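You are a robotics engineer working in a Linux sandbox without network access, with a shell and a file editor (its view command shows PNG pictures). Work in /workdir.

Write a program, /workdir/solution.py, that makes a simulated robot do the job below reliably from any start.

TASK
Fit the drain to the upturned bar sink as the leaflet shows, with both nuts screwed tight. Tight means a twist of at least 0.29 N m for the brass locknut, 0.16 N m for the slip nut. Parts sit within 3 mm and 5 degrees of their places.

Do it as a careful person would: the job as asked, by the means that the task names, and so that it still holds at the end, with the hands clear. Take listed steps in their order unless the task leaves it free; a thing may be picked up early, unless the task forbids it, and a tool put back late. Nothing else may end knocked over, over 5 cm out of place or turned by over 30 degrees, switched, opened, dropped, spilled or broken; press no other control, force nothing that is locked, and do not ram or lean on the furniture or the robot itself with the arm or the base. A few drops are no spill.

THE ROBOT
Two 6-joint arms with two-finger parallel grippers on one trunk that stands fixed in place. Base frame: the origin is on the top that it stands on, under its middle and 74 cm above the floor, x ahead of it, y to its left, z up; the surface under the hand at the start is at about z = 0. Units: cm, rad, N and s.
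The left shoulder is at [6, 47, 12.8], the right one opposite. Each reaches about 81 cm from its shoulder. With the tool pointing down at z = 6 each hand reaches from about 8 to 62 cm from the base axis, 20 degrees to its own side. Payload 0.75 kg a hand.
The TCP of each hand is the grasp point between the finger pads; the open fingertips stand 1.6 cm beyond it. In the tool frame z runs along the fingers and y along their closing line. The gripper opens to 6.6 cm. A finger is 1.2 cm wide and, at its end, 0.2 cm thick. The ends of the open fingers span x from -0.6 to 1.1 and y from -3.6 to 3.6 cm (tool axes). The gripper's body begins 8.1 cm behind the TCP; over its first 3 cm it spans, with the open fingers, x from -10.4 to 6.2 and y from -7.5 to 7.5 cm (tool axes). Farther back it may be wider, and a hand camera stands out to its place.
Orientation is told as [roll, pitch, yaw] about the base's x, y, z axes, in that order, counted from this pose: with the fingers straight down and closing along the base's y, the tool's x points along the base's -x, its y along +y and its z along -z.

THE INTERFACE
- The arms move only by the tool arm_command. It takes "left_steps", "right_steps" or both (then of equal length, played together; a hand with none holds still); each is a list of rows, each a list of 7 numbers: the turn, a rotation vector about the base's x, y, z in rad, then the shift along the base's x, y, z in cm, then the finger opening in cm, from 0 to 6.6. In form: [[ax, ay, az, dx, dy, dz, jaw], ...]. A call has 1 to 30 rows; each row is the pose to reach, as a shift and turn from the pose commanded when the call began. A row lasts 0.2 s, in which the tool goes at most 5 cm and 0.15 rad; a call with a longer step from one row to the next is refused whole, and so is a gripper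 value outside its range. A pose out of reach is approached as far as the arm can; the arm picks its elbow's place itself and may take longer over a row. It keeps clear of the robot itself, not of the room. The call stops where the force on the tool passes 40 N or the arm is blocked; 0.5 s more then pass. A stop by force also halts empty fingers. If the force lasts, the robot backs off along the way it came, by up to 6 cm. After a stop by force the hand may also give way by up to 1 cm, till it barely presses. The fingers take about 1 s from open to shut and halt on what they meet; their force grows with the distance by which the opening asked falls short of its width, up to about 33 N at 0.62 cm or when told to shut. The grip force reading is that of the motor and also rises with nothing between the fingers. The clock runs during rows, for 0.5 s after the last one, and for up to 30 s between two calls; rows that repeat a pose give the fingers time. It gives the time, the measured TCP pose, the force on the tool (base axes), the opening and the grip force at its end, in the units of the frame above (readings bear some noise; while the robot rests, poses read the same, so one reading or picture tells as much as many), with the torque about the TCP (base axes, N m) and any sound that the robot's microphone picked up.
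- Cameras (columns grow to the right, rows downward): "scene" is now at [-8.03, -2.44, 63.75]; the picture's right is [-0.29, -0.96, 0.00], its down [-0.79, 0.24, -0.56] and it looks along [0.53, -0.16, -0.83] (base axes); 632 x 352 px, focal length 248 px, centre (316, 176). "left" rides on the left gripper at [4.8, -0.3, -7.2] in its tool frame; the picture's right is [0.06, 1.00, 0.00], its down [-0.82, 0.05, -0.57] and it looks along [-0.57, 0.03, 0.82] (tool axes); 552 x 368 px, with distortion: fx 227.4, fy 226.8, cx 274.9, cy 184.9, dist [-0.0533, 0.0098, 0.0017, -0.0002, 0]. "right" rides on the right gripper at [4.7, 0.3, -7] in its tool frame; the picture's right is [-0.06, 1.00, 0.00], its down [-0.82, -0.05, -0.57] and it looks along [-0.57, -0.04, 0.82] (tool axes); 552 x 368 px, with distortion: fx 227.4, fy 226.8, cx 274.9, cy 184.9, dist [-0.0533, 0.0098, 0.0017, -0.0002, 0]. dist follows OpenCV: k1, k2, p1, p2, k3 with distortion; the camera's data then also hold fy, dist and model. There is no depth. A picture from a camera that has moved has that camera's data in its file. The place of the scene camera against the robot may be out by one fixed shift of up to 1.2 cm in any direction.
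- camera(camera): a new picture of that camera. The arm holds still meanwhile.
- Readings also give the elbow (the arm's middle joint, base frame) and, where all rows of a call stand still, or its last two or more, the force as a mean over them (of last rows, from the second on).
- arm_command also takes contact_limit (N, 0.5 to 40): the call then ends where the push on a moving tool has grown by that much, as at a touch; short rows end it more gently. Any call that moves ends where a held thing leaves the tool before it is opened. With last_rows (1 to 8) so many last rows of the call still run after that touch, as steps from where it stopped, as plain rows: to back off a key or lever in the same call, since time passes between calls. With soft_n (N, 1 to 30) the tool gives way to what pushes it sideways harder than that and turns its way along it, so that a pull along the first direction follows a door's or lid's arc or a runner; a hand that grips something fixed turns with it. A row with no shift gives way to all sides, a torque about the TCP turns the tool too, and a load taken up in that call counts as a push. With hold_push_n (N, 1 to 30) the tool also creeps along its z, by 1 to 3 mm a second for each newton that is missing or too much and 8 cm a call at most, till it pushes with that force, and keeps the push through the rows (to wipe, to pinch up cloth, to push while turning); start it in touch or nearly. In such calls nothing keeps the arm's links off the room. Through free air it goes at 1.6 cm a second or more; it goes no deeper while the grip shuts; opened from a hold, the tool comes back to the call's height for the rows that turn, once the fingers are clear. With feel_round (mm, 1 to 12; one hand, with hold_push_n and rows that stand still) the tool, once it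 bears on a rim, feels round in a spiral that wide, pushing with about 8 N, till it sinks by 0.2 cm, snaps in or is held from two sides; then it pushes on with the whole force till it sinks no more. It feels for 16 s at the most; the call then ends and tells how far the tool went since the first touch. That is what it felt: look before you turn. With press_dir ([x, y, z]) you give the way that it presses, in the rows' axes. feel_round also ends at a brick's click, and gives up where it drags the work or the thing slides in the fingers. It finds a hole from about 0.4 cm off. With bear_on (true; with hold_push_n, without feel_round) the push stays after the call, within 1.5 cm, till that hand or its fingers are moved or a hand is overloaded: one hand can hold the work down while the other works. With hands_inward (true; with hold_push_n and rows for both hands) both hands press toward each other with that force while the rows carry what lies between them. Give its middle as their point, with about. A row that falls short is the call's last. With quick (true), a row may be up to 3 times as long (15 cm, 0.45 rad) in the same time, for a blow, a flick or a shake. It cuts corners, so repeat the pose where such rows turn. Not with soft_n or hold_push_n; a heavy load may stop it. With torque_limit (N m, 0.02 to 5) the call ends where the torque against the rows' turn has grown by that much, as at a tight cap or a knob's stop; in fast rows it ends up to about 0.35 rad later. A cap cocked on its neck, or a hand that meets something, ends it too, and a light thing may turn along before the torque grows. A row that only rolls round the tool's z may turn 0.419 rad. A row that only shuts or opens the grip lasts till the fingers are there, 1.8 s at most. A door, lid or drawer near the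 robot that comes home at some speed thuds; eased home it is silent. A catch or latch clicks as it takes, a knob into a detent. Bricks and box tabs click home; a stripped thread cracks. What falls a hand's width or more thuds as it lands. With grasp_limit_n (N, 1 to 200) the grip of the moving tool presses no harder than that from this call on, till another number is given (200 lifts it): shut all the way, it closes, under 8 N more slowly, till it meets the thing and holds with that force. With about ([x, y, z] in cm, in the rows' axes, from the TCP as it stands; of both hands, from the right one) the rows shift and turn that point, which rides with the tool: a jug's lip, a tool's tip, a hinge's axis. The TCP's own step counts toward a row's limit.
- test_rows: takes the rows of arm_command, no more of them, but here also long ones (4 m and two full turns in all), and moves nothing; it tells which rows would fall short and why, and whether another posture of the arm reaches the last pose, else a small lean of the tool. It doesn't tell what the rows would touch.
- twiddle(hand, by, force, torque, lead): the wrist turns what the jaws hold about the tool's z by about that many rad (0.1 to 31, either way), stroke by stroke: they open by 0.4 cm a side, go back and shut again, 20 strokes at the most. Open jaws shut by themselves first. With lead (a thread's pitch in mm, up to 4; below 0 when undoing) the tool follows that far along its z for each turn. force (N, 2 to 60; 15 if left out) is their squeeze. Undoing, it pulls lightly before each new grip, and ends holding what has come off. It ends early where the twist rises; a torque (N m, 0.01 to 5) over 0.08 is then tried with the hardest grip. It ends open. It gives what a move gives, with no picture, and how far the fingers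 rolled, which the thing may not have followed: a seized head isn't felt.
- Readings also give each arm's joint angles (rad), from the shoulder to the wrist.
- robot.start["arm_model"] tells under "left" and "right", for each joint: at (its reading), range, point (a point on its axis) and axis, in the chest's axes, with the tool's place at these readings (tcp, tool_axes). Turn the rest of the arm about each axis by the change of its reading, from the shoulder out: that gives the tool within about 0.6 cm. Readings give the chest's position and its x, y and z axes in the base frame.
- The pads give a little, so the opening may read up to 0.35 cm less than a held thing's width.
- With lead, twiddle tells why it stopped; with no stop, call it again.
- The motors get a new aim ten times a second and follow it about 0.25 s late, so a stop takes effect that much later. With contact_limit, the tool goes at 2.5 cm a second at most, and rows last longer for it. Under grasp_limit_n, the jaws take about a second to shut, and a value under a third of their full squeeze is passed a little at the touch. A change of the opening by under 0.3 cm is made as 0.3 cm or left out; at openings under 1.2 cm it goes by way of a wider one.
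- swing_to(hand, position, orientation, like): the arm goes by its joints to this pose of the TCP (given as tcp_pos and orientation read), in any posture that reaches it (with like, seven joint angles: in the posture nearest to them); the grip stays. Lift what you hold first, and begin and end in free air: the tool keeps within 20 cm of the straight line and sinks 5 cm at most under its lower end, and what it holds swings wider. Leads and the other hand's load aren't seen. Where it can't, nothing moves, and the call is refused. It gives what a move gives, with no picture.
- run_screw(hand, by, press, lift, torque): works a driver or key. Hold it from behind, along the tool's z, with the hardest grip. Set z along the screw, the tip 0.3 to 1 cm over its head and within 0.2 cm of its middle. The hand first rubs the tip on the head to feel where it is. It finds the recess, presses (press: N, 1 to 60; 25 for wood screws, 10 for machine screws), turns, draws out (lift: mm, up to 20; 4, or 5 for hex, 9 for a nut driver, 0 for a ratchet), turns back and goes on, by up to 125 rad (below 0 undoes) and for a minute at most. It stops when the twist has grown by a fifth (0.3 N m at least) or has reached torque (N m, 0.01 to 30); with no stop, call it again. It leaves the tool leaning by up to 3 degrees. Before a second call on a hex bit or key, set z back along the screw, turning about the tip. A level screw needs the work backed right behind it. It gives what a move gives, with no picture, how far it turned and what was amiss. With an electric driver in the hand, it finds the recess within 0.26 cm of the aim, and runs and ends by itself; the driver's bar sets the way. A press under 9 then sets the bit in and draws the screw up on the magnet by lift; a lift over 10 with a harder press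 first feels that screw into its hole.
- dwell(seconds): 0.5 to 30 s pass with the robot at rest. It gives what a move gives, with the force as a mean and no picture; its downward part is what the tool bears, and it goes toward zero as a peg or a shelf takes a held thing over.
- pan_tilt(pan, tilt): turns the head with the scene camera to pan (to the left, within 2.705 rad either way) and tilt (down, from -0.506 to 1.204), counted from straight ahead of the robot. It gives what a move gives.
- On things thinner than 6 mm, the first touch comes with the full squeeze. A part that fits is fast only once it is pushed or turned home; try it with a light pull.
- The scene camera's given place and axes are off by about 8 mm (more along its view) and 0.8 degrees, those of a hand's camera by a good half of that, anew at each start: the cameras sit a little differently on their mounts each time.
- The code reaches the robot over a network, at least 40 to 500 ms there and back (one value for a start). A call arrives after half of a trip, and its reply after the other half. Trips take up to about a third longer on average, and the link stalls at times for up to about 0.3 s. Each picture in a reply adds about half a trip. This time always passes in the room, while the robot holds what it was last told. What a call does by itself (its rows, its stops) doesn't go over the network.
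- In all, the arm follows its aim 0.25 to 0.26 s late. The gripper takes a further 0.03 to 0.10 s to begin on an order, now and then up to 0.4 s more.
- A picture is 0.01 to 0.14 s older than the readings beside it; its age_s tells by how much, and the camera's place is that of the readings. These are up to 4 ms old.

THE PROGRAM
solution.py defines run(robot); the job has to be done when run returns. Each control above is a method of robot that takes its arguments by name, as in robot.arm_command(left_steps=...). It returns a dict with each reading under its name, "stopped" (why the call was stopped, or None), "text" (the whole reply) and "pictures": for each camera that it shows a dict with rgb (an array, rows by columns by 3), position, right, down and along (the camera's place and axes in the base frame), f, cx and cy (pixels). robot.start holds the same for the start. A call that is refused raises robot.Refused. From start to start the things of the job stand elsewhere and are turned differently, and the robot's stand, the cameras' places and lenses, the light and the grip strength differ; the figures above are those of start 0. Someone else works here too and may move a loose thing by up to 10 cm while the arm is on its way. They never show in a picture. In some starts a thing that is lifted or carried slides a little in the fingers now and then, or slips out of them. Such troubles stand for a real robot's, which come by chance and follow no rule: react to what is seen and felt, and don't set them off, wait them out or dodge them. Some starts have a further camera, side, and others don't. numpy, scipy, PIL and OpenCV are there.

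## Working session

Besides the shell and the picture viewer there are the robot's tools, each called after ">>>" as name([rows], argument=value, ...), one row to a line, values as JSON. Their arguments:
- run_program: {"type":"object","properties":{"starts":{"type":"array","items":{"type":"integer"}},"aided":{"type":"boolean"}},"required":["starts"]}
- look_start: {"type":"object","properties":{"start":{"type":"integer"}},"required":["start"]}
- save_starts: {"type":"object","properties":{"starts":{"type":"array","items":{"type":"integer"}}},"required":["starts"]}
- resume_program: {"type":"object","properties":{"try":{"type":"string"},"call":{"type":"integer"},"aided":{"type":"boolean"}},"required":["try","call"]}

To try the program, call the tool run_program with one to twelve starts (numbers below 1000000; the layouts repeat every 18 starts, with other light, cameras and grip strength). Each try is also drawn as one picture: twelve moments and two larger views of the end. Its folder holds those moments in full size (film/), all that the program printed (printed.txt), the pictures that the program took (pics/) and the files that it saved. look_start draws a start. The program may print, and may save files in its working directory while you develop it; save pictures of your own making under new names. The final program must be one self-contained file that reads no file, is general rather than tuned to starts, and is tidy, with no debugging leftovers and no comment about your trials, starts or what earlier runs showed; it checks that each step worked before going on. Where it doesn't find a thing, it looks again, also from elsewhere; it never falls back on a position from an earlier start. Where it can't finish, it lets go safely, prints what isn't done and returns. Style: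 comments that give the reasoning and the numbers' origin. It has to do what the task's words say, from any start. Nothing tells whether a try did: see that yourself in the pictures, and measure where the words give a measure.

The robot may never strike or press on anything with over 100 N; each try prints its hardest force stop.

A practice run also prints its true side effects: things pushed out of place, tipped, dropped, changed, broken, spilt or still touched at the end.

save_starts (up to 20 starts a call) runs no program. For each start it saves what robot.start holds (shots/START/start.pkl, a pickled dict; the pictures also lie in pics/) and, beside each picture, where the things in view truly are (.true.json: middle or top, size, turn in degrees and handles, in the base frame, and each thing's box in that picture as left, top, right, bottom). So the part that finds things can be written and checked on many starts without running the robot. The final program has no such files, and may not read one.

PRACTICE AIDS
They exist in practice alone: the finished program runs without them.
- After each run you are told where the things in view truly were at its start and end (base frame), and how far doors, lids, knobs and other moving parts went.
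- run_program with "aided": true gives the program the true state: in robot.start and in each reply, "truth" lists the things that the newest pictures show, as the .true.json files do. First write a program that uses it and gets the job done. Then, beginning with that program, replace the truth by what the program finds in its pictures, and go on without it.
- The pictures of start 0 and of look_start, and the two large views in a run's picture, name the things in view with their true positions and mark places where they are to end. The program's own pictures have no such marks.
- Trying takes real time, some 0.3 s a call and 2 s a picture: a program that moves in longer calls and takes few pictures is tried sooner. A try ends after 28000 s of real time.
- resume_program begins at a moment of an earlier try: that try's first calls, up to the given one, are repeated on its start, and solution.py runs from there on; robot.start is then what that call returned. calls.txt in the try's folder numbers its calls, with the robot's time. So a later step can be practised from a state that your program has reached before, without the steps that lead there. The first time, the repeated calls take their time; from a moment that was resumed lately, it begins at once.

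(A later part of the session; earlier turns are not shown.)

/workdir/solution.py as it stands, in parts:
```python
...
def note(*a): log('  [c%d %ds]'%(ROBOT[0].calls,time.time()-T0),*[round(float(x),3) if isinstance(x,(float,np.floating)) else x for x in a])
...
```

```bash
cd /workdir && for f in dev/hooks.py dev/r1.py dev/r3.py dev/r4.py dev/r5.py dev/ld.py dev/t39.py dev/mk.sh dev/ed.py; do echo "#### $f"; cat $f; done; cat tmp/drops.txt
```

```text
#### dev/hooks.py

# ------------------------------------------------------------------ dev hooks
import pickle,time,os,sys,traceback
np.set_printoptions(precision=3,suppress=True,linewidth=200)
T0=time.time(); NPIC=[0]; ROBOT=[None]
LOG=[None]
def log(*a):
    if LOG[0] is None: LOG[0]=sys.stdout if os.environ.get('OFFLINE') else open('log.txt','w')
    print(*a,file=LOG[0],flush=True)
def note(*a): log('  [c%d %ds]'%(ROBOT[0].calls,time.time()-T0),*[round(float(x),3) if isinstance(x,(float,np.floating)) else x for x in a])
def debug_view(view,items):
    im=cv2.resize(np.clip(255*(np.clip(view.image[:,:,::-1],0,255)/255.)**0.8,0,255).astype(np.uint8),None,fx=2,fy=2,interpolation=cv2.INTER_CUBIC)
    for shape,fr in items:
        for u in view.project(view.template(shape,fr,5)[0]): cv2.circle(im,tuple(int(a) for a in np.round((u+.5)*2-.5)),1,(0,255,0),-1)
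    cv2.imwrite('dbg_%03d.jpg'%ROBOT[0].calls,im[::-1,::-1])
class Counted:
    def __init__(s,r,calls): s.r=r; s.calls=calls; s.start=r.start; s.Refused=r.Refused; s.truth={}; s.seen(r.start)
    def seen(s,reply):
        for t in reply.get('truth') or []:
            o=s.truth.get(t['name'])
            if o and (np.linalg.norm(np.subtract(o['centre'],t['centre']))>0.8 or abs(o['tilt']-t['tilt'])>2): log('      truth c%d'%s.calls,t['name'],t['centre'],t['tilt'])
            elif o: continue
            s.truth[t['name']]=t
    def __getattr__(s,n):
        f=getattr(s.r,n)
        def g(**k):
            s.calls+=1; reply=f(**k); s.seen(reply)
            if reply.get('stopped') or 'out of reach' in reply.get('text',''): note('STOPPED',n,reply.get('stopped'),reply['text'][:300].replace('\n',' | '))
            return reply
        return g
NAMED={k:v for k,v in list(globals().items()) if isinstance(v,Shape) or isinstance(v,type) and v.__module__==Shape.__module__ or k in ('sink_blocks','rack_blocks')}
NAMED.update({'task%d'%i:t for i,t in enumerate(TASKS)})
class P(pickle.Pickler):
    def persistent_id(s,o):
        if o is ROBOT[0]: return 'robot'
        if isinstance(o,(Shape,type,Task,type(sink_blocks))):
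            for k,v in NAMED.items():
                if v is o: return k
class U(pickle.Unpickler):
    def persistent_load(s,k): return ROBOT[0] if k=='robot' else NAMED[k]
def save(job,tag):
    for v in job.world.views: v.forget()
    for a in job.arms: a.reply={k:v for k,v in a.reply.items() if k!='pictures'}
    with open('ck_%s.pkl'%tag,'wb') as f: P(f).dump((job,ROBOT[0].calls))
    note('CHECKPOINT',tag)
def begin(robot,path=None):
    ROBOT[0]=Counted(robot,0)
    if path is None: return Job(ROBOT[0])
    job,ROBOT[0].calls=U(open('/workdir/runs/'+path,'rb')).load()
    for m in job.world.marks:
        if not hasattr(m,'turn'): m.turn,m.fallen=np.eye(3),False
    if not hasattr(job,'failed'): job.failed={s:[] for s in PARTS}
    return job
def report(job):
    for sh,m in job.world.things.items(): note(sh.name,m.place,sum(m in v.sightings for v in job.world.views))
def report(job):
    for sh,m in job.world.things.items(): note(sh.name,m.place,sum(m in v.sightings for v in job.world.views))
def work(job,first=0,screwed=True):
    try:
        for k,task in list(enumerate(TASKS))[first:]:
            if k>first or screwed:
                persist(job.fit,task); save(job,'%d'%(k+1))
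            if task.thread: persist(job.screw,task); save(job,'%ds'%(k+1))
        print('ALL DONE'); note('ALL DONE')
    except Trouble as t:
        print('TROUBLE',t); note('TROUBLE',t); save(job,'trouble')
    job.finish()
#### dev/r1.py
def run(robot):
    job=begin(robot)
    job.prepare(); report(job); save(job,'0')
    work(job)
#### dev/r3.py
def truth(job,arm,names):
    job.look(arm,learn=False)
    for n in names: note('TRUTH',ROBOT[0].truth.get(n))
def drop(job,task,shift,height):
    persist(job.pick,task); L=job.load; arm=L.arm
    tool=moved(arm.tool,L.origin[:3,3]+shift+Z*height-L.frame[:3,3]); arm.nudge(tool); arm.settle(tool,goes=2)
    arm.set_jaw(task.opening+0.0); job.lose(); arm.go(moved(arm.tool,Z*6)); job.look(arm,learn=False); note('DROPPED',task.shape.name,shift,height)
def knock(job,shape,az):
    m=job.world.things[shape]; arm=min(job.arms,key=lambda a: length(a.shoulder-m.place)); way=spin(Z*az)@X
    t=pose(heading(bearing(arm,m.place),0.1),m.place-way*4+Z*8.3); arm.jaw=0.0
    job.travel(arm,moved(t,Z*5)); arm.go(t,stride=1.5); arm.go(moved(t,way*6.5),stride=1.0); arm.go(moved(t,way*6.5+Z*8)); arm.jaw=OPEN
    job.last_seen[shape]=m.place.copy(); job.world.remove(shape); job.robot.dwell(seconds=4); note('KNOCKED')
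def run(robot):
    job=begin(robot); rng=np.random.default_rng(int(abs(robot.start['left_tcp_pos'][0])*1000))
    job.prepare(); report(job); save(job,'0')
    try:
        knock(job,TAILPIECE,rng.uniform(0,6.28)); persist(job.hunt,TAILPIECE,job.last_seen[TAILPIECE])
        drop(job,TASKS[0],np.array([rng.uniform(-1,1),rng.choice([-1,1])*2.5,0]),3)
        drop(job,TASKS[1],np.array([rng.uniform(-1,1),rng.uniform(-1,1),0]),4)
        drop(job,TASKS[4],np.array([rng.uniform(-1,1),rng.uniform(-1,1),0]),4)
    except Trouble as t: note('SABOTAGE FAILED',t)
    job.picks.clear(); save(job,'sab')
    work(job)
#### dev/r4.py
def topple(job,rng):
    task=TASKS[5]; persist(job.pick,task); L=job.load; arm=L.arm
    mid=carry(L.frame,TAILPIECE.middle); tool=arm.tool; best=None
    for s in rng.permutation([-1,1]):
        R=spin(tool[:3,1]*s*0.75); t=pose(R@tool[:3,:3],np.r_[mid[:2],5.3]+R@(tool[:3,3]-mid))
        sc=min(arm.ease(t)/0.2,elbow_room(arm,t,hand_points(4),job.blocks())/2,carry(t,hand_points(4))[:,2].min()/1.5,1)
        if best is None or sc>best[0]: best=(sc,t)
    arm.go(moved(best[1],Z*3)); arm.go(best[1],stride=1.5); arm.set_jaw(OPEN); job.lose(); job.robot.dwell(seconds=2); arm.go(moved(arm.tool,Z*9)); job.look(arm,learn=False); note('TOPPLED',best[0])
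def run(robot):
    job=begin(robot); rng=np.random.default_rng(int(abs(robot.start['left_tcp_pos'][0])*1000))
    job.prepare(); report(job); save(job,'0')
    if int(os.getcwd().split('start')[-1].split('/')[0] if 'start' in os.getcwd() else rng.integers(2))%2==SAB:
        try:
            topple(job,rng); persist(job.hunt,TAILPIECE,job.last_seen[TAILPIECE])
        except Trouble as t: note('SABOTAGE FAILED',t)
        job.picks.clear(); save(job,'sab')
    note('cwd',os.getcwd())
    work(job)
SAB=0
#### dev/r5.py
def true_of(shape): return [v for k,v in ROBOT[0].truth.items() if shape.name in k][0]
def fling(job,task,rng):
    L=job.load; arm=L.arm; k=int(rng.integers(3,17)); rows=arm.rows; where=[None]
    def bad(path):
        R=rows(path)
        for r in R[k:]: r[6]=min(task.width+1.6,OPEN)
        where[0]=(arm.tool_at(path[min(k,len(path)-1)])@L.held)[:3,3]
        return R[:k+2]
    cost,yaw=best_yaw(arm,L.held,[job.strainer+Z*(task.entry+HOVER),job.strainer+Z*task.loose])
    hover=tool_for(L.held,job.strainer+Z*(task.entry+HOVER),yaw); aside=0 if task.by_wall else task.shape.radius+2.5
    goal=max((moved(hover,hover[:3,1]*side*aside) for side in (-1,1)),key=arm.ease)
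    play=arm.play
    def cut(path,finer=True):
        arm.command(bad(path[:30])); arm.aim=arm.aim_for(path[min(k+1,len(path)-1,29)]) if arm.sure else arm.aim; return True
    for o in job.arms:
        if o is not arm: job.park(o)
    if not arm.sure: return None
    arm.play=cut
    try: job.fly(arm,goal)
    except Mishap: pass
    finally: del arm.play
    arm.set_jaw(OPEN); job.lose(); job.robot.dwell(seconds=3)
    return k,where[0]
def run(robot):
    job=begin(robot); rng=np.random.default_rng(int(abs(robot.start['left_tcp_pos'][0])*1000))
    job.prepare(); report(job); save(job,'0'); dead=set(); n=0
    for rnd in range(2):
        for i in rng.permutation(7):
            task=TASKS[i]; sh=task.shape
            if sh in dead: continue
            job.picks.clear()
            try:
                persist(job.pick,task); origin=job.load.origin; was=job.load.frame[:3,3]
                r=fling(job,task,rng)
                if r is None: job.set_down(); continue
                try: persist(job.hunt,sh,job.last_seen[sh])
                finally:
                    ROBOT[0].truth.clear(); job.robot.camera(camera='scene'); t=[v for k,v in ROBOT[0].truth.items() if sh.name in k]
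                    m=job.world.things.get(sh); n+=1
                    note('DROP',sh.name,r[0],'from',r[1].round(0),'true',t and (t[0]['centre'],t[0]['tilt']),'seen',m and (carry(m.frame,Z*sh.top/2).round(1),round(np.degrees(tilt(m.frame)))),'sink',job.strainer.round(0)); save(job,'d%d'%n)
                persist(job.pick,task); note('RETAKEN',sh.name); job.load.origin=pose(place=origin[:3,3]) if tilt(origin)<0.05 else origin
                job.set_down(); persist(job.hunt,sh,job.last_seen[sh])
            except Exception as t:
                note('FAILED',sh.name,repr(t)); dead.add(sh)
                if not isinstance(t,Trouble): log(traceback.format_exc())
                if job.load: job.load.arm.set_jaw(OPEN); job.load=None
    job.finish()
#### dev/ld.py
import os; os.environ['OFFLINE']='1'
import pickle,sys,time,glob,json
for f in sorted(glob.glob('/workdir/src/[a-f]_*.py'))+['/workdir/dev/hooks.py']: exec(compile(open(f).read(),f,'exec'))
class Rb: pass
r=Rb(); r.start=pickle.load(open('/workdir/shots/0/start.pkl','rb')); r.Refused=Exception
def load(path): return begin(r,path)
def offline_view(job,base,opening=6.6):
    pic=json.load(open(base+'.json')); pic['rgb']=cv2.imread(base+'.png')[:,:,::-1]
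    arm=job.arms[base.endswith('right')]; tool=told_pose(pic)@inverse(squared_up(np.mean(arm.told_mounts,0)))
    arm.reply=dict(arm.reply); arm.reply[arm.side+'_tcp_pos']=tool[:3,3]; arm.reply[arm.side+'_opening']=opening
    arm.reply[arm.side+'_orientation']=Rotation.from_matrix(tool[:3,:3]@heading(0).T).as_euler('xyz')
    v=View(arm,pic); v.prepare(); job.world.screen(v); return v
def pics(run,first=0): return [f[:-4] for f in sorted(glob.glob(f'/workdir/runs/{run}/pics/*.png')) if int(f.split('/')[-1][:3])>=first and 'scene' not in f]
#### dev/t39.py
# plans for all parts at ck_0 of some runs
exec(open('/workdir/dev/ld.py').read())
import resource
for run in sys.argv[1:]:
    job=load(run+'/ck_0.pkl'); print(run)
    for task in TASKS:
        mark=job.world.things[task.shape]; t=time.time()
        arm,held,yaw,op=job.choose_grasp(task,mark)
        print('     ',task.shape.name,arm.side,'lean %.2f yaw %.2f'%(np.arctan2(*inverse(held)[::2, 2] * [1, -1]),yaw),op,'%.1fs'%(time.time()-t), 'deliver',job.planner(task).delivery(arm,held))
        job.world.add(task.shape,job.strainer+Z*task.rest,(1,1,1))
#### dev/mk.sh
#!/bin/bash
cd /workdir; cat src/[a-f]_*.py dev/hooks.py $1 > solution.py; python3 -c "import ast;ast.parse(open('solution.py').read())"
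#### dev/ed.py
def edit(p,*pairs):
    p='/workdir/'+p; s=open(p).read()
    for a,b in pairs:
        if isinstance(a,tuple):
            i=s.index(a[0]); j=s.index(a[1],i) if a[1] else len(s); s=s[:i]+b+s[j:]
        else:
            assert s.count(a)==1,(p,a,s.count(a)); s=s.replace(a,b)
    open(p,'w').write(s)
101 c80 friction ring 15 from [36 1 24] true ([45.6, 20.7, 1.0], 171) seen (([46.8, 22.6, 0.1]), 0) sink [33 -5 20] OK
101 c138 pressure cup 11 from [ 47 -20 23] true ([50.4, -25.8, 2.6], 0) seen (([ 50.8, -25.6, 2.6]), 0) sink [33 -5 20] OK
101 c173 locknut 4 from [ 31 -29 17] true ([31.9, -28.4, 0.6], 0) seen (([ 32.2, -28.3, 0.5]), 0) sink [33 -5 20] OK FAILED locknut Mishap('the locknut slipped out of the fingers')
101 c205 slip nut 12 from [47 28 26] true ([46.0, 27.3, 2.0], 29) seen (([46.7, 27.4, 0.8]), 0) sink [33 -5 20] FAILED slip nut Trouble('no hand can take the slip nut where it lies')
101 c223 rubber gasket 6 from [27 23 23] true ([30.0, 23.1, 0.4], 2) seen (([30.4, 23.2, 0.2]), 0) sink [33 -5 20] OK FAILED rubber gasket Mishap('the rubber gasket slipped out of the fingers')
101 c258 tailpiece 6 from [ 23 -26 26] true ([33.4, -43.4, 2.0], 91) seen (([ 33.4, -42.8, 2 ]), 91) sink [33 -5 20] OK
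101 c300 sealing washer 9 from [ 49 -43 24] true ([46.7, -42.2, 0.8], 180) seen (([ 47 , -42 , 0.8]), 0) sink [33 -5 20] OK
101 c335 tailpiece 5 from [ 23 -26 24] true ([20.9, -33.0, 2.0], 91) seen (([ 21.3, -32.9, 2.1]), 89) sink [33 -5 20] OK
101 c390 sealing washer 16 from [ 45 -19 25] true ([45.9, -21.5, 0.8], 180) seen (([ 46.3, -21.4, 0.8]), 0) sink [33 -5 20] OK
101 c422 friction ring 9 from [42 21 24] true [] seen (([42.2, 19.3, 1.6]), 16) sink [33 -5 20] OK
101 c479 pressure cup 5 from [ 50 -30 20] true [] seen (([ 53.1, -25.7, 2.6]), 0) sink [33 -5 20] OK
103 c81 slip nut 12 from [24 48 25] true ([25.1, 49.7, 0.8], 180) seen (([24.9, 49.7, 0.8]), 0) sink [22 5 20] OK
103 c125 locknut 10 from [ 7 -21 24] true ([4.7, -20.4, 0.6], 180) seen (([ 4.6, -20.3, 0.5]), 0) sink [22 5 20] OK
103 c191 tailpiece 10 from [33 -8 27] true ([42.2, -53.5, 2.0], 91) seen (([ 41.9, -53.1, 2.4]), 85) sink [22 5 20] FAILED tailpiece Trouble('the right arm was stopped on its way, and 7 goes have not helped')
103 c234 sealing washer 11 from [ 20 -15 24] true ([11.2, -20.2, 0.8], 0) seen (([ 11.2, -20.1, 0.8]), 0) sink [22 5 20] OK
103 c275 pressure cup 9 from [ 30 -29 23] true ([31.3, -31.4, 2.6], 0) seen (([ 31.3, -31.2, 2.6]), 0) sink [22 5 20] OK
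103 c323 rubber gasket 4 from [18 30 18] true ([18.6, 29.8, 1.4], 12) seen (([18.5, 29.8, 1.4]), 13) sink [22 5 20] OK
103 c381 friction ring 4 from [32 33 18] true ([32.0, 32.8, 1.7], 0) seen (([31.8, 32.8, 1.7]), 0) sink [22 5 20] OK FAILED friction ring Mishap('the friction ring slipped out of the fingers')
103 c417 pressure cup 14 from [ 30 -13 23] true ([33.9, -18.1, 2.6], 0) seen (([ 33.9, -18 , 2.6]), 0) sink [22 5 20] OK
103 c459 locknut 7 from [ 7 -24 24] true ([6.0, -24.5, 0.6], 180) seen (([ 5.8, -24.5, 0.6]), 0) sink [22 5 20] OK
103 c505 sealing washer 9 from [ 19 -20 24] true ([17.7, -22.2, 0.8], 0) seen (([ 17.7, -22.1, 0.8]), 0) sink [22 5 20] OK
103 c548 rubber gasket 5 from [19 30 21] true ([18.2, 30.1, 1.5], 14) seen (([18.1, 30.1, 1.4]), 13) sink [22 5 20] OK
103 c590 slip nut 13 from [25 48 26] true ([20.0, 44.6, 0.8], 180) seen (([19.9, 44.4, 0.8]), 0) sink [22 5 20] OK
90 c80 pressure cup 10 from [ 44 -28 23] true ([43.9, -30.8, 2.6], 0) seen (([ 43.8, -30.6, 2.6]), 0) sink [32 -5 20] OK
90 c161 slip nut 13 from [39 19 27] true ([41.5, 22.9, 1.2], 0) seen None sink [32 -5 20] FAILED slip nut Trouble('the slip nut is nowhere to be seen')
90 c178 rubber gasket 16 from [32 -2 24] true ([23.2, 25.3, 1.1], 9) seen (([22.8, 25.3, 0.2]), 0) sink [32 -5 20] OK FAILED rubber gasket Mishap('the rubber gasket slipped out of the fingers')
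90 c221 sealing washer 12 from [ 24 -29 24] true ([23.2, -30.7, 0.8], 0) seen (([ 23.1, -30.6, 0.8]), 0) sink [32 -5 20] OK
90 c265 friction ring 11 from [41 13 24] true ([41.3, 14.9, 1.5], 14) seen (([41 , 15 , 1.5]), 14) sink [32 -5 20] OK
90 c304 tailpiece 6 from [ 39 -49 26] true ([29.5, -41.5, 2.0], 91) seen (([ 29.3, -41.5, 2.3]), 86) sink [32 -5 20] OK
90 c344 locknut 7 from [ 30 -34 24] true ([30.4, -37.0, 0.6], 0) seen (([ 30.4, -36.8, 0.5]), 0) sink [32 -5 20] OK
90 c382 locknut 5 from [ 30 -34 21] true ([29.9, -34.1, 0.6], 0) seen (([ 29.9, -34 , 0.5]), 0) sink [32 -5 20] OK
90 c413 tailpiece 6 from [ 39 -49 26] true ([31.9, -39.6, 2.0], 91) seen (([ 31.6, -39.6, 2.4]), 84) sink [32 -5 20] OK
90 c474 friction ring 4 from [42 23 18] true ([41.9, 23.0, 1.7], 0) seen (([41.6, 23.2, 1.7]), 0) sink [32 -5 20] OK
90 c508 sealing washer 6 from [ 21 -33 23] true ([20.5, -33.4, 0.8], 0) seen (([ 20.4, -33.3, 0.8]), 0) sink [32 -5 20] OK
90 c555 pressure cup 9 from [ 44 -31 23] true ([42.7, -34.7, 2.6], 0) seen (([ 42.6, -34.5, 2.6]), 0) sink [32 -5 20] OK FAILED pressure cup Mishap('the pressure cup slipped out of the fingers')
91 c87 pressure cup 16 from [30 -3 22] true ([58.8, -13.0, 2.6], 0) seen (([ 58.8, -12.9, 2.6]), 0) sink [22 0 20] OK
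91 c126 locknut 11 from [ 24 -17 24] true ([22.8, -23.5, 0.6], 0) seen (([ 22.8, -23.4, 0.6]), 0) sink [23 0 20] OK
91 c166 slip nut 13 from [31 38 26] true ([29.8, 39.4, 0.8], 0) seen (([29.8, 39.4, 0.8]), 0) sink [23 0 20] OK
91 c210 tailpiece 13 from [ 41 -19 27] true ([38.2, -12.3, 4.0], 180) seen (([ 38.4, -12 , 4 ]), 0) sink [23 0 20] OK
91 c260 sealing washer 12 from [ 17 -12 24] true [] seen (([ 15 , -31.3, 0.8]), 0) sink [23 0 20] OK
91 c292 friction ring 16 from [29 6 24] true [] seen (([34.1, 16.2, 0.1]), 0) sink [23 0 20] FAILED friction ring Trouble('the friction ring is not where it was, and 7 goes have not helped')
91 c328 rubber gasket 6 from [17 27 23] true [] seen (([19.2, 27.6, 0.2]), 0) sink [23 0 20]
92 c94 tailpiece 11 from [32 -5 27] true ([63.3, -12.7, 4.0], 0) seen (([ 63.1, -12.4, 4 ]), 0) sink [22 0 20] FAILED tailpiece Trouble('the fingers did not get down to the tailpiece, and 7 goes have not helped')
92 c194 rubber gasket 3 from [17 27 15] true ([16.9, 26.3, 1.8], 0) seen (([16.7, 26.3, 1.8]), 0) sink [22 0 20] OK
92 c237 slip nut 5 from [23 40 21] true ([18.6, 41.2, 0.8], 0) seen (([18.2, 41.3, 0.8]), 0) sink [22 0 20] OK
92 c282 locknut 8 from [ 18 -20 23] true ([17.1, -22.5, 0.6], 0) seen (([ 17 , -22.5, 0.6]), 0) sink [22 0 20] OK
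92 c320 sealing washer 12 from [27 -4 24] true ([34.4, -31.0, 0.8], 180) seen (([ 34.4, -30.9, 0.8]), 0) sink [22 0 20] OK
92 c365 pressure cup 10 from [ 23 -31 23] true [] seen (([ 21.4, -33.2, 2.6]), 0) sink [22 0 20] OK
92 c410 friction ring 10 from [34 22 24] true [] seen (([32 , 27.8, 1.7]), 0) sink [22 0 20] OK
92 c467 rubber gasket 8 from [20 24 24] true [] seen (([20.7, 25.9, 1.1]), 9) sink [22 0 20] OK
92 c509 friction ring 9 from [32 25 24] true [] seen (([31.8, 27.4, 1.7]), 0) sink [22 0 20] OK FAILED friction ring Mishap('the friction ring slipped out of the fingers')
92 c545 locknut 15 from [ 21 -15 24] true [] seen (([ 20.2, -15.7, 0.5]), 0) sink [22 0 20] FAILED locknut Trouble('no hand can take the locknut where it lies')
92 c558 sealing washer 6 from [ 31 -17 23] true ([29.9, -17.6, 0.8], 180) seen (([ 29.9, -17.5, 0.8]), 0) sink [22 0 20] OK
92 c602 slip nut 12 from [31 30 26] true [] seen (([30.9, 35.2, 0.8]), 0) sink [22 0 20] OK
92 c641 pressure cup 6 from [ 20 -36 22] true [] seen (([ 19.7, -35.9, 2.6]), 0) sink [22 0 20] OK
93 c118 slip nut 13 from [37 42 27] true ([34.6, 72.4, 0.8], 180) seen None sink [32 10 20] FAILED slip nut Trouble('the slip nut is nowhere to be seen')
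93 c159 tailpiece 13 from [33 -1 27] true ([69.3, -48.3, 2.0], 91) seen (([22.3, 23.1, 2.1]), 93) sink [32 10 20] FAILED tailpiece Trouble('no hand can take the tailpiece where it lies')
93 c187 rubber gasket 16 from [33 16 24] true ([32.6, 36.5, 1.5], 168) seen (([31.6, 36.7, 1.8]), 0) sink [32 10 20] OK
93 c248 locknut 9 from [ 23 -20 24] true ([22.1, -22.2, 0.6], 0) seen (([ 21.4, -22.1, 0.6]), 0) sink [32 10 20] OK FAILED locknut Mishap('the locknut slipped out of the fingers')
93 c308 friction ring 10 from [40 35 24] true ([39.9, 37.0, 1.0], 9) seen (([39.3, 37 , 0.1]), 0) sink [32 10 20] OK
93 c352 pressure cup 12 from [44 -8 23] true ([45.1, -7.6, 3.0], 4) seen (([44.6, -7.3, 2.6]), 0) sink [32 10 20] OK
93 c390 sealing washer 10 from [19 -9 24] true ([20.7, -20.1, 0.8], 0) seen (([ 20 , -19.9, 0.8]), 0) sink [32 10 20] OK
93 c422 pressure cup 12 from [44 -8 23] true ([44.6, -11.3, 2.6], 0) seen (([ 44 , -11.1, 2.6]), 0) sink [32 10 20] OK FAILED pressure cup Mishap('the pressure cup slipped out of the fingers')
93 c451 sealing washer 11 from [20 -6 24] true ([20.0, -11.0, 0.8], 0) seen (([ 19.3, -10.9, 0.8]), 0) sink [32 10 20] OK
93 c487 rubber gasket 12 from [31 28 24] true ([31.5, 28.1, 1.8], 17) seen (([30.7, 28.2, 1.8]), 0) sink [32 10 20] OK
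93 c529 friction ring 16 from [36 27 24] true ([36.8, 28.1, 1.4], 13) seen (([36.3, 28 , 0.1]), 0) sink [32 10 20] OK
94 c82 friction ring 7 from [37 33 24] true ([37.2, 31.9, 1.7], 0) seen (([36.9, 32.1, 1.7]), 0) sink [27 5 20] OK
94 c118 tailpiece 4 from [ 32 -29 21] true ([32.1, -28.9, 4.0], 0) seen (([ 32.1, -28.8, 4 ]), 0) sink [27 5 20] OK
94 c160 locknut 15 from [ 22 -17 27] true ([24.6, -16.0, 0.6], 180) seen (([ 24.4, -15.8, 0.6]), 0) sink [27 5 20] OK
94 c194 pressure cup 6 from [ 45 -20 22] true [] seen (([ 42.4, -18.4, 2.6]), 0) sink [27 5 20] OK
94 c234 rubber gasket 7 from [23 32 24] true [] seen (([27.7, 30.4, 1.4]), 13) sink [27 5 20] OK
94 c277 slip nut 7 from [27 50 24] true [] seen (([24.7, 49.1, 0.8]), 0) sink [27 5 20] OK
94 c319 sealing washer 9 from [ 24 -24 24] true [] seen (([ 23.7, -41.4, 0.8]), 0) sink [27 5 20] OK
94 c355 locknut 6 from [ 4 -10 23] true ([3.1, -12.4, 0.6], 180) seen (([ 2.7, -12.3, 0.5]), 0) sink [27 5 20] OK
94 c392 tailpiece 4 from [ 32 -29 21] true [] seen (([ 32.5, -28.5, 4 ]), 0) sink [27 5 20] OK
94 c447 sealing washer 14 from [25 -7 24] true [] seen (([ 21.7, -25.6, 0.8]), 0) sink [27 5 20] OK
94 c489 rubber gasket 4 from [23 31 18] true [] seen (([21.6, 30.8, 1.8]), 0) sink [27 5 20] OK
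94 c531 slip nut 14 from [35 32 27] true [] seen (([35.3, 40.6, 0.8]), 0) sink [27 5 20] OK
94 c577 friction ring 8 from [36 32 24] true [] seen (([36.2, 34 , 1.7]), 0) sink [27 5 20] OK
94 c615 pressure cup 7 from [ 45 -20 23] true [] seen (([ 44.6, -19.9, 2.6]), 0) sink [27 5 20] OK
95 c80 sealing washer 13 from [ 34 -28 24] true ([33.7, -31.8, 0.8], 0) seen (([ 33.5, -31.7, 0.8]), 0) sink [27 -5 20] OK
95 c112 tailpiece 14 from [ 36 -14 27] true ([55.1, -30.5, 2.0], 91) seen (([ 54.9, -30.3, 2 ]), 92) sink [27 -5 20] OK
95 c151 rubber gasket 3 from [22 23 15] true ([24.0, 22.7, 0.6], 1) seen (([23.6, 22.6, 0.2]), 0) sink [27 -5 20] OK
95 c187 locknut 15 from [21 -3 24] true ([9.9, 1.7, 0.6], 180) seen (([9.6, 1.7, 0.6]), 0) sink [27 -5 20] FAILED locknut Trouble('no hand can take the locknut where it lies')
95 c249 slip nut 15 from [35 17 27] true ([36.2, 20.3, 2.1], 20) seen None sink [27 -5 20] FAILED slip nut Trouble('the slip nut is nowhere to be seen')
95 c310 pressure cup 13 from [ 40 -28 23] true ([42.7, -31.1, 2.6], 0) seen None sink [27 -5 20] FAILED pressure cup Trouble('the pressure cup is nowhere to be seen')
95 c334 friction ring 15 from [32 3 24] true ([39.6, 16.3, 1.2], 169) seen (([39.4, 16.5, 1 ]), 10) sink [27 -5 20] OK
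95 c370 friction ring 13 from [34 8 24] true ([36.4, 12.3, 1.3], 168) seen (([36.1, 12.4, 1.3]), 12) sink [27 -5 20] OK
95 c406 sealing washer 15 from [ 33 -21 24] true ([36.8, -25.2, 0.8], 180) seen (([ 36.6, -25.1, 0.8]), 0) sink [27 -5 20] OK
95 c448 tailpiece 5 from [ 48 -30 24] true ([65.3, -30.3, 2.0], 91) seen (([ 64.8, -30.4, 2.2]), 88) sink [27 -5 20] FAILED tailpiece Trouble('no hand can take the tailpiece where it lies')
95 c464 rubber gasket 14 from [26 13 24] true ([26.7, 15.3, 2.1], 177) seen (([26.4, 15.2, 1.8]), 0) sink [27 -5 20] OK
96 c86 tailpiece 8 from [ 41 -38 27] true ([41.3, -39.2, 4.0], 0) seen (([ 41 , -39.9, 4 ]), 0) sink [28 -0 20] OK
96 c136 rubber gasket 11 from [27 18 24] true ([17.4, 26.4, 0.4], 178) seen (([18.3, 26.3, 0.2]), 0) sink [28 -0 20] OK
96 c174 friction ring 3 from [38 27 15] true ([37.0, 27.3, 1.7], 0) seen (([37.9, 26.7, 1.7]), 0) sink [28 -0 20] OK
96 c209 pressure cup 3 from [ 49 -15 14] true ([49.0, -14.1, 2.6], 0) seen (([ 49.2, -14.9, 2.6]), 0) sink [28 -0 20] OK
96 c250 sealing washer 4 from [ 18 -22 18] true ([16.8, -22.8, 0.8], 0) seen (([ 16.9, -23.1, 0.8]), 0) sink [28 -0 20] OK
96 c290 slip nut 6 from [34 40 23] true ([32.3, 41.0, 0.8], 0) seen (([33.5, 40.4, 0.8]), 0) sink [28 -0 20] OK
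96 c341 locknut 8 from [ 10 -24 24] true ([9.0, -24.5, 0.6], 0) seen (([ 8.9, -24.6, 0.6]), 0) sink [28 -0 20] OK
96 c387 slip nut 9 from [35 37 25] true ([33.1, 39.6, 0.8], 0) seen (([34.3, 39 , 0.8]), 0) sink [28 -0 20] OK
96 c476 pressure cup 10 from [ 43 -11 23] true ([46.5, 4.4, 3.8], 122) seen None sink [28 -0 20] FAILED pressure cup Trouble('the pressure cup is nowhere to be seen')
96 c495 friction ring 16 from [32 18 24] true ([34.9, 20.8, 1.4], 14) seen (([35.7, 20.3, 1.4]), 14) sink [28 -0 20] OK
96 c578 locknut 12 from [ 15 -18 24] true ([14.6, -19.8, 3.0], 90) seen None sink [28 -0 20] FAILED locknut Trouble('the locknut is nowhere to be seen')
96 c594 rubber gasket 13 from [28 12 24] true ([26.9, 16.0, 3.7], 140) seen (([27.4, 14.6, 1.8]), 0) sink [28 -0 20] OK
96 c641 tailpiece 15 from [ 38 -18 27] true ([38.8, -18.7, 4.0], 0) seen (([ 39 , -19.4, 4 ]), 0) sink [28 -0 20] OK
96 c675 sealing washer 10 from [ 20 -16 24] true ([19.7, -17.3, 0.8], 0) seen (([ 19.9, -17.6, 0.8]), 0) sink [28 -0 20] OK
97 c83 slip nut 5 from [36 58 21] true ([36.3, 58.3, 0.8], 0) seen (([36.6, 57.9, 0.8]), 0) sink [27 10 20] OK FAILED slip nut Mishap('the slip nut slipped out of the fingers')
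97 c149 tailpiece 13 from [24 1 27] true ([58.8, 27.1, -72.0], 91) seen (([ 69.2, -34.3, 2.1]), 93) sink [27 10 20] FAILED tailpiece Trouble('no hand can take the tailpiece where it lies')
97 c171 pressure cup 16 from [35 4 23] true ([62.3, -28.5, 2.6], 0) seen (([ 61.6, -29.2, 2.6]), 0) sink [27 10 20] OK
97 c260 rubber gasket 15 from [28 16 24] true ([27.3, 12.6, 16.4], 65) seen None sink [27 10 20] FAILED rubber gasket Trouble('the rubber gasket is nowhere to be seen')
97 c276 locknut 10 from [ 15 -17 24] true ([14.2, -18.6, 0.6], 0) seen (([ 13.6, -18.8, 0.6]), 0) sink [27 10 20] OK
97 c320 sealing washer 6 from [43 -2 23] true ([43.6, -1.2, 0.8], 0) seen (([43.3, -1.7, 0.8]), 0) sink [27 10 20] OK
97 c362 friction ring 9 from [37 36 24] true ([37.0, 37.3, 1.7], 0) seen (([37 , 36.8, 1.7]), 0) sink [27 10 20] OK
97 c393 locknut 11 from [ 16 -14 24] true ([17.7, -13.0, 0.6], 0) seen (([ 17.2, -13.1, 0.6]), 0) sink [27 10 20] OK FAILED locknut Mishap('the locknut slipped out of the fingers')
97 c429 pressure cup 12 from [31 -8 23] true ([30.5, -14.3, 2.6], 0) seen (([ 30 , -14.6, 2.6]), 0) sink [27 10 20] OK
97 c488 friction ring 12 from [35 32 24] true ([35.4, 33.7, 1.3], 12) seen (([35.5, 33.3, 1.2]), 11) sink [27 10 20] OK
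97 c548 sealing washer 12 from [34 6 24] true ([62.3, 1.8, 0.8], 180) seen (([ 23.5, -13.8, 1.6]), 45) sink [27 10 20] FAILED sealing washer Trouble('no hand can take the sealing washer where it lies')
98 c82 friction ring 12 from [36 16 24] true ([36.1, 19.2, 1.2], 12) seen (([36 , 19.6, 1.2]), 12) sink [27 0 20] OK
98 c114 locknut 6 from [ 9 -27 23] true ([8.6, -26.3, 0.6], 0) seen (([ 8.7, -26.1, 0.6]), 0) sink [27 0 20] OK
98 c145 pressure cup 7 from [ 39 -33 23] true ([41.4, -32.2, 2.6], 0) seen (([ 41.7, -31.8, 2.6]), 0) sink [27 0 20] OK
98 c176 slip nut 10 from [36 44 25] true ([35.0, 46.4, 0.8], 0) seen (([34.8, 46.8, 0.8]), 0) sink [27 0 20] OK
98 c211 sealing washer 16 from [ 24 -25 28] true ([17.7, -38.6, 0.8], 0) seen (([ 18 , -38.4, 0.8]), 0) sink [27 0 20] OK
98 c247 tailpiece 11 from [ 37 -10 27] true ([56.9, 0.6, 2.2], 90) seen (([58.1, 0.2, 2.5]), 99) sink [27 0 20] FAILED tailpiece Trouble('no hand can take the tailpiece where it lies')
98 c265 rubber gasket 8 from [22 27 24] true ([20.1, 20.9, 2.0], 176) seen (([20 , 21.2, 1.8]), 0) sink [27 0 20] FAILED rubber gasket Trouble('the rubber gasket is not where it was, and 7 goes have not helped')
98 c296 sealing washer 11 from [ 12 -17 26] true ([8.4, -16.1, 0.8], 0) seen (([ 8.5, -15.8, 0.8]), 0) sink [27 0 20] OK
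98 c331 locknut 8 from [ 10 -27 24] true ([10.2, -27.8, 0.6], 0) seen (([ 10.3, -27.6, 0.6]), 0) sink [27 0 20] OK
98 c376 slip nut 13 from [40 36 26] true ([38.6, 41.9, 2.7], 90) seen (([ 36.5, -29.6, 1.6]), 18) sink [27 0 20] FAILED slip nut Trouble('no hand can take the slip nut where it lies')
98 c389 friction ring 4 from [37 28 18] true ([36.9, 27.9, 1.7], 0) seen (([36.7, 28.3, 1.7]), 0) sink [27 0 20] OK
98 c419 pressure cup 16 from [ 41 -19 23] true ([44.1, -21.3, 2.6], 0) seen (([ 44.2, -20.8, 2.6]), 0) sink [27 0 20] OK FAILED pressure cup Trouble('the pressure cup is nowhere to be seen')
99 c88 locknut 11 from [ 13 -14 26] true ([3.3, -11.8, 0.6], 0) seen (([ 3 , -11.6, 0.5]), 0) sink [27 -0 20] OK FAILED locknut Mishap('the locknut slipped out of the fingers')
99 c132 sealing washer 7 from [ 25 -23 24] true ([22.6, -32.6, 0.8], 180) seen (([ 22.5, -32.6, 0.8]), 0) sink [27 -0 20] OK
99 c180 slip nut 5 from [21 41 21] true ([21.4, 41.5, 0.8], 0) seen (([21.3, 41.5, 0.8]), 0) sink [27 -0 20] OK
99 c211 rubber gasket 12 from [25 20 24] true ([25.0, 20.6, 2.0], 3) seen (([25 , 20.5, 1.8]), 0) sink [27 -0 20] OK
99 c245 tailpiece 9 from [ 26 -36 27] true ([24.5, -38.6, 4.0], 0) seen (([ 24.4, -38.7, 4 ]), 0) sink [27 -0 20] OK
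99 c335 pressure cup 14 from [30 -1 24] true ([65.6, -1.7, 3.8], 122) seen None sink [27 -0 20] FAILED pressure cup Trouble('the pressure cup is nowhere to be seen')
99 c359 friction ring 4 from [37 27 18] true ([37.1, 27.6, 1.7], 0) seen (([37 , 27.5, 1.7]), 0) sink [27 -0 20] OK
99 c392 tailpiece 14 from [ 32 -21 27] true ([23.6, -27.1, 2.0], 91) seen (([ 23.6, -27.3, 2.3]), 86) sink [27 -0 20] FAILED tailpiece Trouble('no hand can take the tailpiece where it lies')
99 c408 rubber gasket 6 from [25 24 23] true ([18.6, 32.1, 1.1], 171) seen (([18.4, 31.8, 0.2]), 0) sink [27 -0 20] OK
99 c437 slip nut 9 from [23 39 25] true ([21.1, 46.1, 0.8], 0) seen (([21 , 46.2, 0.8]), 0) sink [27 -0 20] OK FAILED slip nut Mishap('the left arm was stopped on its way')
99 c466 friction ring 3 from [37 28 15] true ([36.9, 27.7, 1.7], 0) seen (([36.8, 27.7, 1.7]), 0) sink [27 -0 20] OK FAILED sealing washer Trouble('no hand can take the sealing washer where it lies')
```

```bash
cd /workdir && cat > dev/final.py <<'EOF'
# builds the stripped, self-contained program
import glob,ast,re,sys,builtins
src=''.join(open(f).read() for f in sorted(glob.glob('/workdir/src/[a-g]_*.py')))
lines=[l for l in src.split('\n') if not re.match(r'\s*(note|debug_view)\(',l)]
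text='\n'.join(lines)
tree=ast.parse(text)
assert 'note(' not in text and 'debug_view' not in text
out=sys.argv[1] if len(sys.argv)>1 else '/workdir/solution.py'
open(out,'w').write(text)
names=[n.id for n in ast.walk(tree) if isinstance(n,ast.Name) and isinstance(n.ctx,ast.Load)]+[n.attr for n in ast.walk(tree) if isinstance(n,ast.Attribute) and isinstance(n.ctx,ast.Load)]
defs=[n.name for n in ast.walk(tree) if isinstance(n,(ast.FunctionDef,ast.ClassDef))]+[n.id for n in ast.walk(tree) if isinstance(n,ast.Name) and isinstance(n.ctx,ast.Store)]+[n.attr for n in ast.walk(tree) if isinstance(n,ast.Attribute) and isinstance(n.ctx,ast.Store)]
print('unused',sorted({d for d in defs if d not in names and not d.startswith('_')}))
args=[a.arg for n in ast.walk(tree) if isinstance(n,ast.arguments) for a in n.args+n.kwonlyargs+[x for x in (n.vararg,n.kwarg) if x]]
imps=[a.asname or a.name for n in ast.walk(tree) if isinstance(n,(ast.Import,ast.ImportFrom)) for a in n.names]+[n.name for n in ast.walk(tree) if isinstance(n,ast.ExceptHandler)]
print('undefined',sorted({n.id for n in ast.walk(tree) if isinstance(n,ast.Name) and n.id not in defs+args+imps+dir(builtins)}))
print('lines',len(lines),'long',[(i+1,len(l)) for i,l in enumerate(lines) if len(l)>125])
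EOF
python3 dev/final.py tmp/final_try.py; dev/mk.sh dev/r1.py; free -m; ls runs | tail -3
```

```text
unused ['run']
undefined []
lines 1906 long [(1207, 130), (1836, 128)]
               total        used        free      shared  buff/cache   available
Mem:            3984         359        3547          13         308        3625
Swap:              0           0           0
022_start97
022_start98
022_start99
```

>>> run_program(starts=[104,105,106,107,108,109,110,111,112,113], aided=true)

```text
start 104: the program ran to its end; ended at 864 s after 458 calls; force stops 0; side effects: none; picture: runs/023_start104/film.png
truly, at the start (base frame, cm): rubber gasket middle [22.0, 27.5, 1.8], turned -90.0 degrees; friction ring middle [37.0, 27.5, 1.7], turned -90.0 degrees; pressure cup middle [45.9, -23.2, 2.6], turned 176.0 degrees; sealing washer middle [1.6, -23.5, 0.8], turned -14.0 degrees; flanged tailpiece middle [32.0, -42.4, 4.0], turned 81.0 degrees; brass locknut middle [23.7, -24.7, 0.6], turned 92.0 degrees; slip nut middle [26.2, 46.9, 0.8], turned -48.0 degrees; drain leaflet middle [54.9, 33.7, 13.3], turned -88.0 degrees
truly, at the end (base frame, cm): rubber gasket middle [27.5, 0.1, 11.4], turned 174.0 degrees; friction ring middle [27.5, 0.0, 11.7], turned -158.0 degrees; pressure cup middle [27.4, 0.0, 14.4], turned -158.0 degrees; flanged tailpiece middle [27.5, 0.0, 24.3], turned 150.0 degrees; brass locknut middle [27.5, 0.0, 17.5], turned 96.0 degrees; slip nut middle [27.5, 0.0, 20.1], turned -49.0 degrees; drain leaflet middle [54.9, 33.7, 13.3], turned -88.0 degrees
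ALL DONE

start 105: the program ran to its end; ended at 703 s after 428 calls; force stops 0; side effects: none; picture: runs/023_start105/film.png
truly, at the start (base frame, cm): rubber gasket middle [27.0, 32.5, 1.8], turned -90.0 degrees; friction ring middle [42.0, 32.5, 1.7], turned -90.0 degrees; pressure cup middle [50.7, -20.1, 2.6], turned -32.0 degrees; sealing washer middle [54.1, -31.9, 0.8], turned -22.0 degrees; flanged tailpiece middle [29.8, -17.6, 4.0], turned 155.0 degrees; brass locknut middle [33.5, -33.1, 0.6], turned 175.0 degrees; slip nut middle [32.3, 50.1, 0.8], turned -117.0 degrees; drain leaflet middle [59.3, 21.2, 13.3], turned -91.0 degrees
truly, at the end (base frame, cm): rubber gasket middle [32.5, 5.0, 11.4], turned -130.0 degrees; friction ring middle [32.5, 5.0, 11.7], turned 53.0 degrees; pressure cup middle [32.5, 4.9, 14.4], turned 4.0 degrees; flanged tailpiece middle [32.5, 5.0, 24.2], turned 112.0 degrees; brass locknut middle [32.5, 5.0, 17.5], turned 162.0 degrees; slip nut middle [32.5, 5.0, 20.1], turned -171.0 degrees; drain leaflet middle [59.3, 21.2, 13.3], turned -91.0 degrees
ALL DONE

start 106: the program ran to its end; ended at 841 s after 475 calls; force stops 0; side effects: none; picture: runs/023_start106/film.png
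truly, at the start (base frame, cm): rubber gasket middle [27.0, 27.5, 1.8], turned -90.0 degrees; friction ring middle [42.0, 27.5, 1.7], turned -90.0 degrees; pressure cup middle [54.0, -4.3, 2.6], turned -156.0 degrees; sealing washer middle [48.0, -26.3, 0.8], turned 101.0 degrees; flanged tailpiece middle [57.3, -20.0, 4.0], turned 80.0 degrees; slip nut middle [27.6, 49.6, 0.8], turned -68.0 degrees; drain leaflet middle [60.6, 35.5, 13.3], turned -93.0 degrees
truly, at the end (base frame, cm): rubber gasket middle [32.6, 0.0, 11.4], turned -99.0 degrees; friction ring middle [32.4, 0.0, 11.7], turned -153.0 degrees; pressure cup middle [32.5, 0.0, 14.4], turned -175.0 degrees; flanged tailpiece middle [32.5, 0.0, 24.2], turned 93.0 degrees; brass locknut middle [32.5, 0.0, 17.5], turned 154.0 degrees; slip nut middle [32.5, 0.0, 20.1], turned 162.0 degrees; drain leaflet middle [60.6, 35.5, 13.3], turned -93.0 degrees
ALL DONE

start 107: the program ran to its end; ended at 731 s after 441 calls; force stops 0; side effects: none; picture: runs/023_start107/film.png
truly, at the start (base frame, cm): rubber gasket middle [22.0, 22.5, 1.8], turned -90.0 degrees; friction ring middle [37.0, 22.5, 1.7], turned -90.0 degrees; pressure cup middle [37.4, -30.6, 2.6], turned -21.0 degrees; sealing washer middle [8.6, -34.1, 0.8], turned 171.0 degrees; flanged tailpiece middle [41.4, -50.3, 4.0], turned -39.0 degrees; brass locknut middle [22.4, -44.3, 0.6], turned -73.0 degrees; slip nut middle [30.6, 34.1, 0.8], turned -114.0 degrees; drain leaflet middle [55.7, 18.3, 13.3], turned -90.0 degrees
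truly, at the end (base frame, cm): rubber gasket middle [27.4, -5.0, 11.4], turned 151.0 degrees; friction ring middle [27.5, -4.9, 11.7], turned -141.0 degrees; pressure cup middle [27.5, -5.0, 14.4], turned -48.0 degrees; sealing washer middle [27.6, -5.0, 20.1], turned -114.0 degrees; flanged tailpiece middle [27.5, -5.0, 24.2], turned 113.0 degrees; brass locknut middle [27.5, -5.0, 17.5], turned -25.0 degrees; slip nut middle [27.5, -5.0, 20.1], turned -169.0 degrees; drain leaflet middle [55.7, 18.3, 13.3], turned -90.0 degrees
ALL DONE

start 108: the program ran to its end; ended at 695 s after 330 calls; force stops 0; side effects: none; picture: runs/023_start108/film.png
truly, at the start (base frame, cm): rubber gasket middle [27.0, 22.5, 1.8], turned -90.0 degrees; friction ring middle [42.0, 22.5, 1.7], turned -90.0 degrees; pressure cup middle [43.6, -35.3, 2.6], turned -83.0 degrees; sealing washer middle [17.9, -35.7, 0.8], turned 71.0 degrees; flanged tailpiece middle [38.9, -48.8, 4.0], turned 68.0 degrees; brass locknut middle [30.1, -33.8, 0.6], turned -110.0 degrees; slip nut middle [34.8, 33.9, 0.8], turned -61.0 degrees
truly, at the end (base frame, cm): rubber gasket middle [32.5, -5.0, 11.4], turned -98.0 degrees; friction ring middle [32.5, -4.9, 11.7], turned -142.0 degrees; pressure cup middle [32.5, -5.0, 14.4], turned -85.0 degrees; sealing washer middle [17.9, -35.7, 0.8], turned 71.0 degrees; flanged tailpiece middle [38.9, -48.8, 4.0], turned 68.0 degrees; brass locknut middle [36.3, -35.3, 3.0], turned 88.0 degrees; slip nut middle [34.8, 33.9, 0.8], turned -61.0 degrees; drain leaflet middle [61.9, 24.9, 13.3], turned -93.0 degrees
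Going at it again: the locknut slipped out of the fingers.
Going at it again: the locknut slipped out of the fingers.
Going at it again: the locknut is upside down.
Going at it again: the locknut had to be set down for a better grasp.
Going at it again: the locknut slipped out of the fingers.
Going at it again: the locknut is upside down.
Going at it again: the locknut had to be set down for a better grasp.
TROUBLE the locknut does not lie as it seemed to, and 8 goes have not helped

start 109: the program ran to its end; ended at 694 s after 405 calls; force stops 0; side effects: none; picture: runs/023_start109/film.png
truly, at the start (base frame, cm): rubber gasket middle [17.0, 27.5, 1.8], turned -90.0 degrees; friction ring middle [32.0, 27.5, 1.7], turned -90.0 degrees; pressure cup middle [40.9, -19.6, 2.6], turned -43.0 degrees; sealing washer middle [11.9, -22.0, 0.8], turned -1.0 degrees; flanged tailpiece middle [45.2, -35.7, 4.0], turned 119.0 degrees; brass locknut middle [23.3, -27.5, 0.6], turned 9.0 degrees; slip nut middle [24.4, 45.3, 0.8], turned 133.0 degrees; drain leaflet middle [50.3, 24.1, 13.3], turned -94.0 degrees
truly, at the end (base frame, cm): rubber gasket middle [22.4, 0.1, 11.4], turned 180.0 degrees; friction ring middle [22.5, 0.0, 11.7], turned -17.0 degrees; pressure cup middle [22.5, 0.0, 14.4], turned -32.0 degrees; flanged tailpiece middle [22.5, 0.0, 24.2], turned 129.0 degrees; brass locknut middle [22.5, 0.0, 17.5], turned 25.0 degrees; slip nut middle [22.5, 0.0, 20.1], turned 95.0 degrees; drain leaflet middle [50.3, 24.1, 13.3], turned -94.0 degrees
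ALL DONE

start 110: the program ran to its end; ended at 871 s after 451 calls; force stops 0; side effects: none; picture: runs/023_start110/film.png
truly, at the start (base frame, cm): rubber gasket middle [17.0, 27.5, 1.8], turned -90.0 degrees; friction ring middle [32.0, 27.5, 1.7], turned -90.0 degrees; pressure cup middle [19.7, -35.9, 2.6], turned 156.0 degrees; sealing washer middle [30.6, -17.2, 0.8], turned -106.0 degrees; flanged tailpiece middle [43.8, -7.3, 4.0], turned 40.0 degrees; brass locknut middle [17.1, -22.8, 0.6], turned 73.0 degrees; slip nut middle [23.7, 40.3, 0.8], turned -77.0 degrees; drain leaflet middle [50.8, 22.9, 13.3], turned -91.0 degrees
truly, at the end (base frame, cm): rubber gasket middle [22.5, 0.0, 11.4], turned -173.0 degrees; friction ring middle [22.6, 0.0, 11.7], turned -164.0 degrees; pressure cup middle [22.6, 0.0, 14.4], turned 59.0 degrees; flanged tailpiece middle [22.5, 0.0, 24.3], turned 25.0 degrees; brass locknut middle [22.5, 0.0, 17.5], turned 131.0 degrees; slip nut middle [22.5, 0.0, 20.1], turned -63.0 degrees; drain leaflet middle [50.8, 22.9, 13.3], turned -91.0 degrees
Going at it again: the pressure cup slipped out of the fingers.
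ALL DONE

start 111: the program ran to its end; ended at 873 s after 471 calls; force stops 0; side effects: none; picture: runs/023_start111/film.png
truly, at the start (base frame, cm): rubber gasket middle [27.0, 37.5, 1.8], turned -90.0 degrees; friction ring middle [42.0, 37.5, 1.7], turned -90.0 degrees; pressure cup middle [47.4, -21.0, 2.6], turned -122.0 degrees; sealing washer middle [17.7, -14.8, 0.8], turned -131.0 degrees; flanged tailpiece middle [34.1, -16.8, 4.0], turned 153.0 degrees; brass locknut middle [18.7, -24.9, 0.6], turned -167.0 degrees; slip nut middle [26.7, 54.3, 0.8], turned 70.0 degrees; drain leaflet middle [60.5, 35.9, 13.3], turned -86.0 degrees
truly, at the end (base frame, cm): rubber gasket middle [32.6, 10.0, 11.4], turned -149.0 degrees; friction ring middle [32.5, 10.0, 11.7], turned 33.0 degrees; pressure cup middle [32.4, 9.9, 14.4], turned -117.0 degrees; sealing washer middle [32.5, 10.0, 20.1], turned -100.0 degrees; flanged tailpiece middle [32.5, 10.0, 24.2], turned 139.0 degrees; brass locknut middle [32.5, 10.0, 17.5], turned 94.0 degrees; slip nut middle [32.5, 10.0, 20.1], turned -4.0 degrees; drain leaflet middle [60.5, 35.9, 13.3], turned -86.0 degrees
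ALL DONE

start 112: the program ran to its end; ended at 753 s after 466 calls; force stops 0; side effects: none; picture: runs/023_start112/film.png
truly, at the start (base frame, cm): rubber gasket middle [22.0, 32.5, 1.8], turned -90.0 degrees; friction ring middle [37.0, 32.5, 1.7], turned -90.0 degrees; pressure cup middle [45.0, -19.8, 2.6], turned -42.0 degrees; sealing washer middle [21.5, -28.5, 0.8], turned -119.0 degrees; flanged tailpiece middle [32.5, -28.6, 4.0], turned -166.0 degrees; brass locknut middle [4.1, -10.0, 0.6], turned -54.0 degrees; slip nut middle [27.3, 49.8, 0.8], turned 137.0 degrees; drain leaflet middle [55.9, 39.7, 13.3], turned -90.0 degrees
truly, at the end (base frame, cm): rubber gasket middle [27.6, 5.0, 11.4], turned -162.0 degrees; friction ring middle [27.5, 5.0, 11.7], turned 26.0 degrees; pressure cup middle [27.5, 4.9, 14.4], turned 97.0 degrees; flanged tailpiece middle [27.6, 5.0, 24.3], turned -148.0 degrees; brass locknut middle [27.5, 5.0, 17.5], turned -171.0 degrees; slip nut middle [27.5, 5.0, 20.1], turned 53.0 degrees; drain leaflet middle [55.9, 39.7, 13.3], turned -90.0 degrees
Going at it again: the fingers missed the pressure cup.
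ALL DONE

start 113: the program ran to its end; ended at 712 s after 455 calls; force stops 0; side effects: none; picture: runs/023_start113/film.png
truly, at the start (base frame, cm): rubber gasket middle [22.0, 22.5, 1.8], turned -90.0 degrees; friction ring middle [37.0, 22.5, 1.7], turned -90.0 degrees; pressure cup middle [47.0, -42.2, 2.6], turned -79.0 degrees; sealing washer middle [29.1, -43.8, 0.8], turned 43.0 degrees; flanged tailpiece middle [47.0, -30.5, 4.0], turned 20.0 degrees; brass locknut middle [3.8, -16.9, 0.6], turned -9.0 degrees; slip nut middle [26.6, 38.7, 0.8], turned -130.0 degrees; drain leaflet middle [55.3, 30.1, 13.3], turned -92.0 degrees
truly, at the end (base frame, cm): rubber gasket middle [27.4, -5.0, 11.4], turned 161.0 degrees; friction ring middle [27.3, -4.9, 11.7], turned -158.0 degrees; pressure cup middle [27.5, -4.9, 14.4], turned -107.0 degrees; flanged tailpiece middle [27.5, -4.9, 24.2], turned -6.0 degrees; brass locknut middle [27.5, -5.0, 17.5], turned -68.0 degrees; slip nut middle [27.5, -5.0, 20.1], turned -118.0 degrees; drain leaflet middle [55.3, 30.1, 13.3], turned -92.0 degrees
ALL DONE
```

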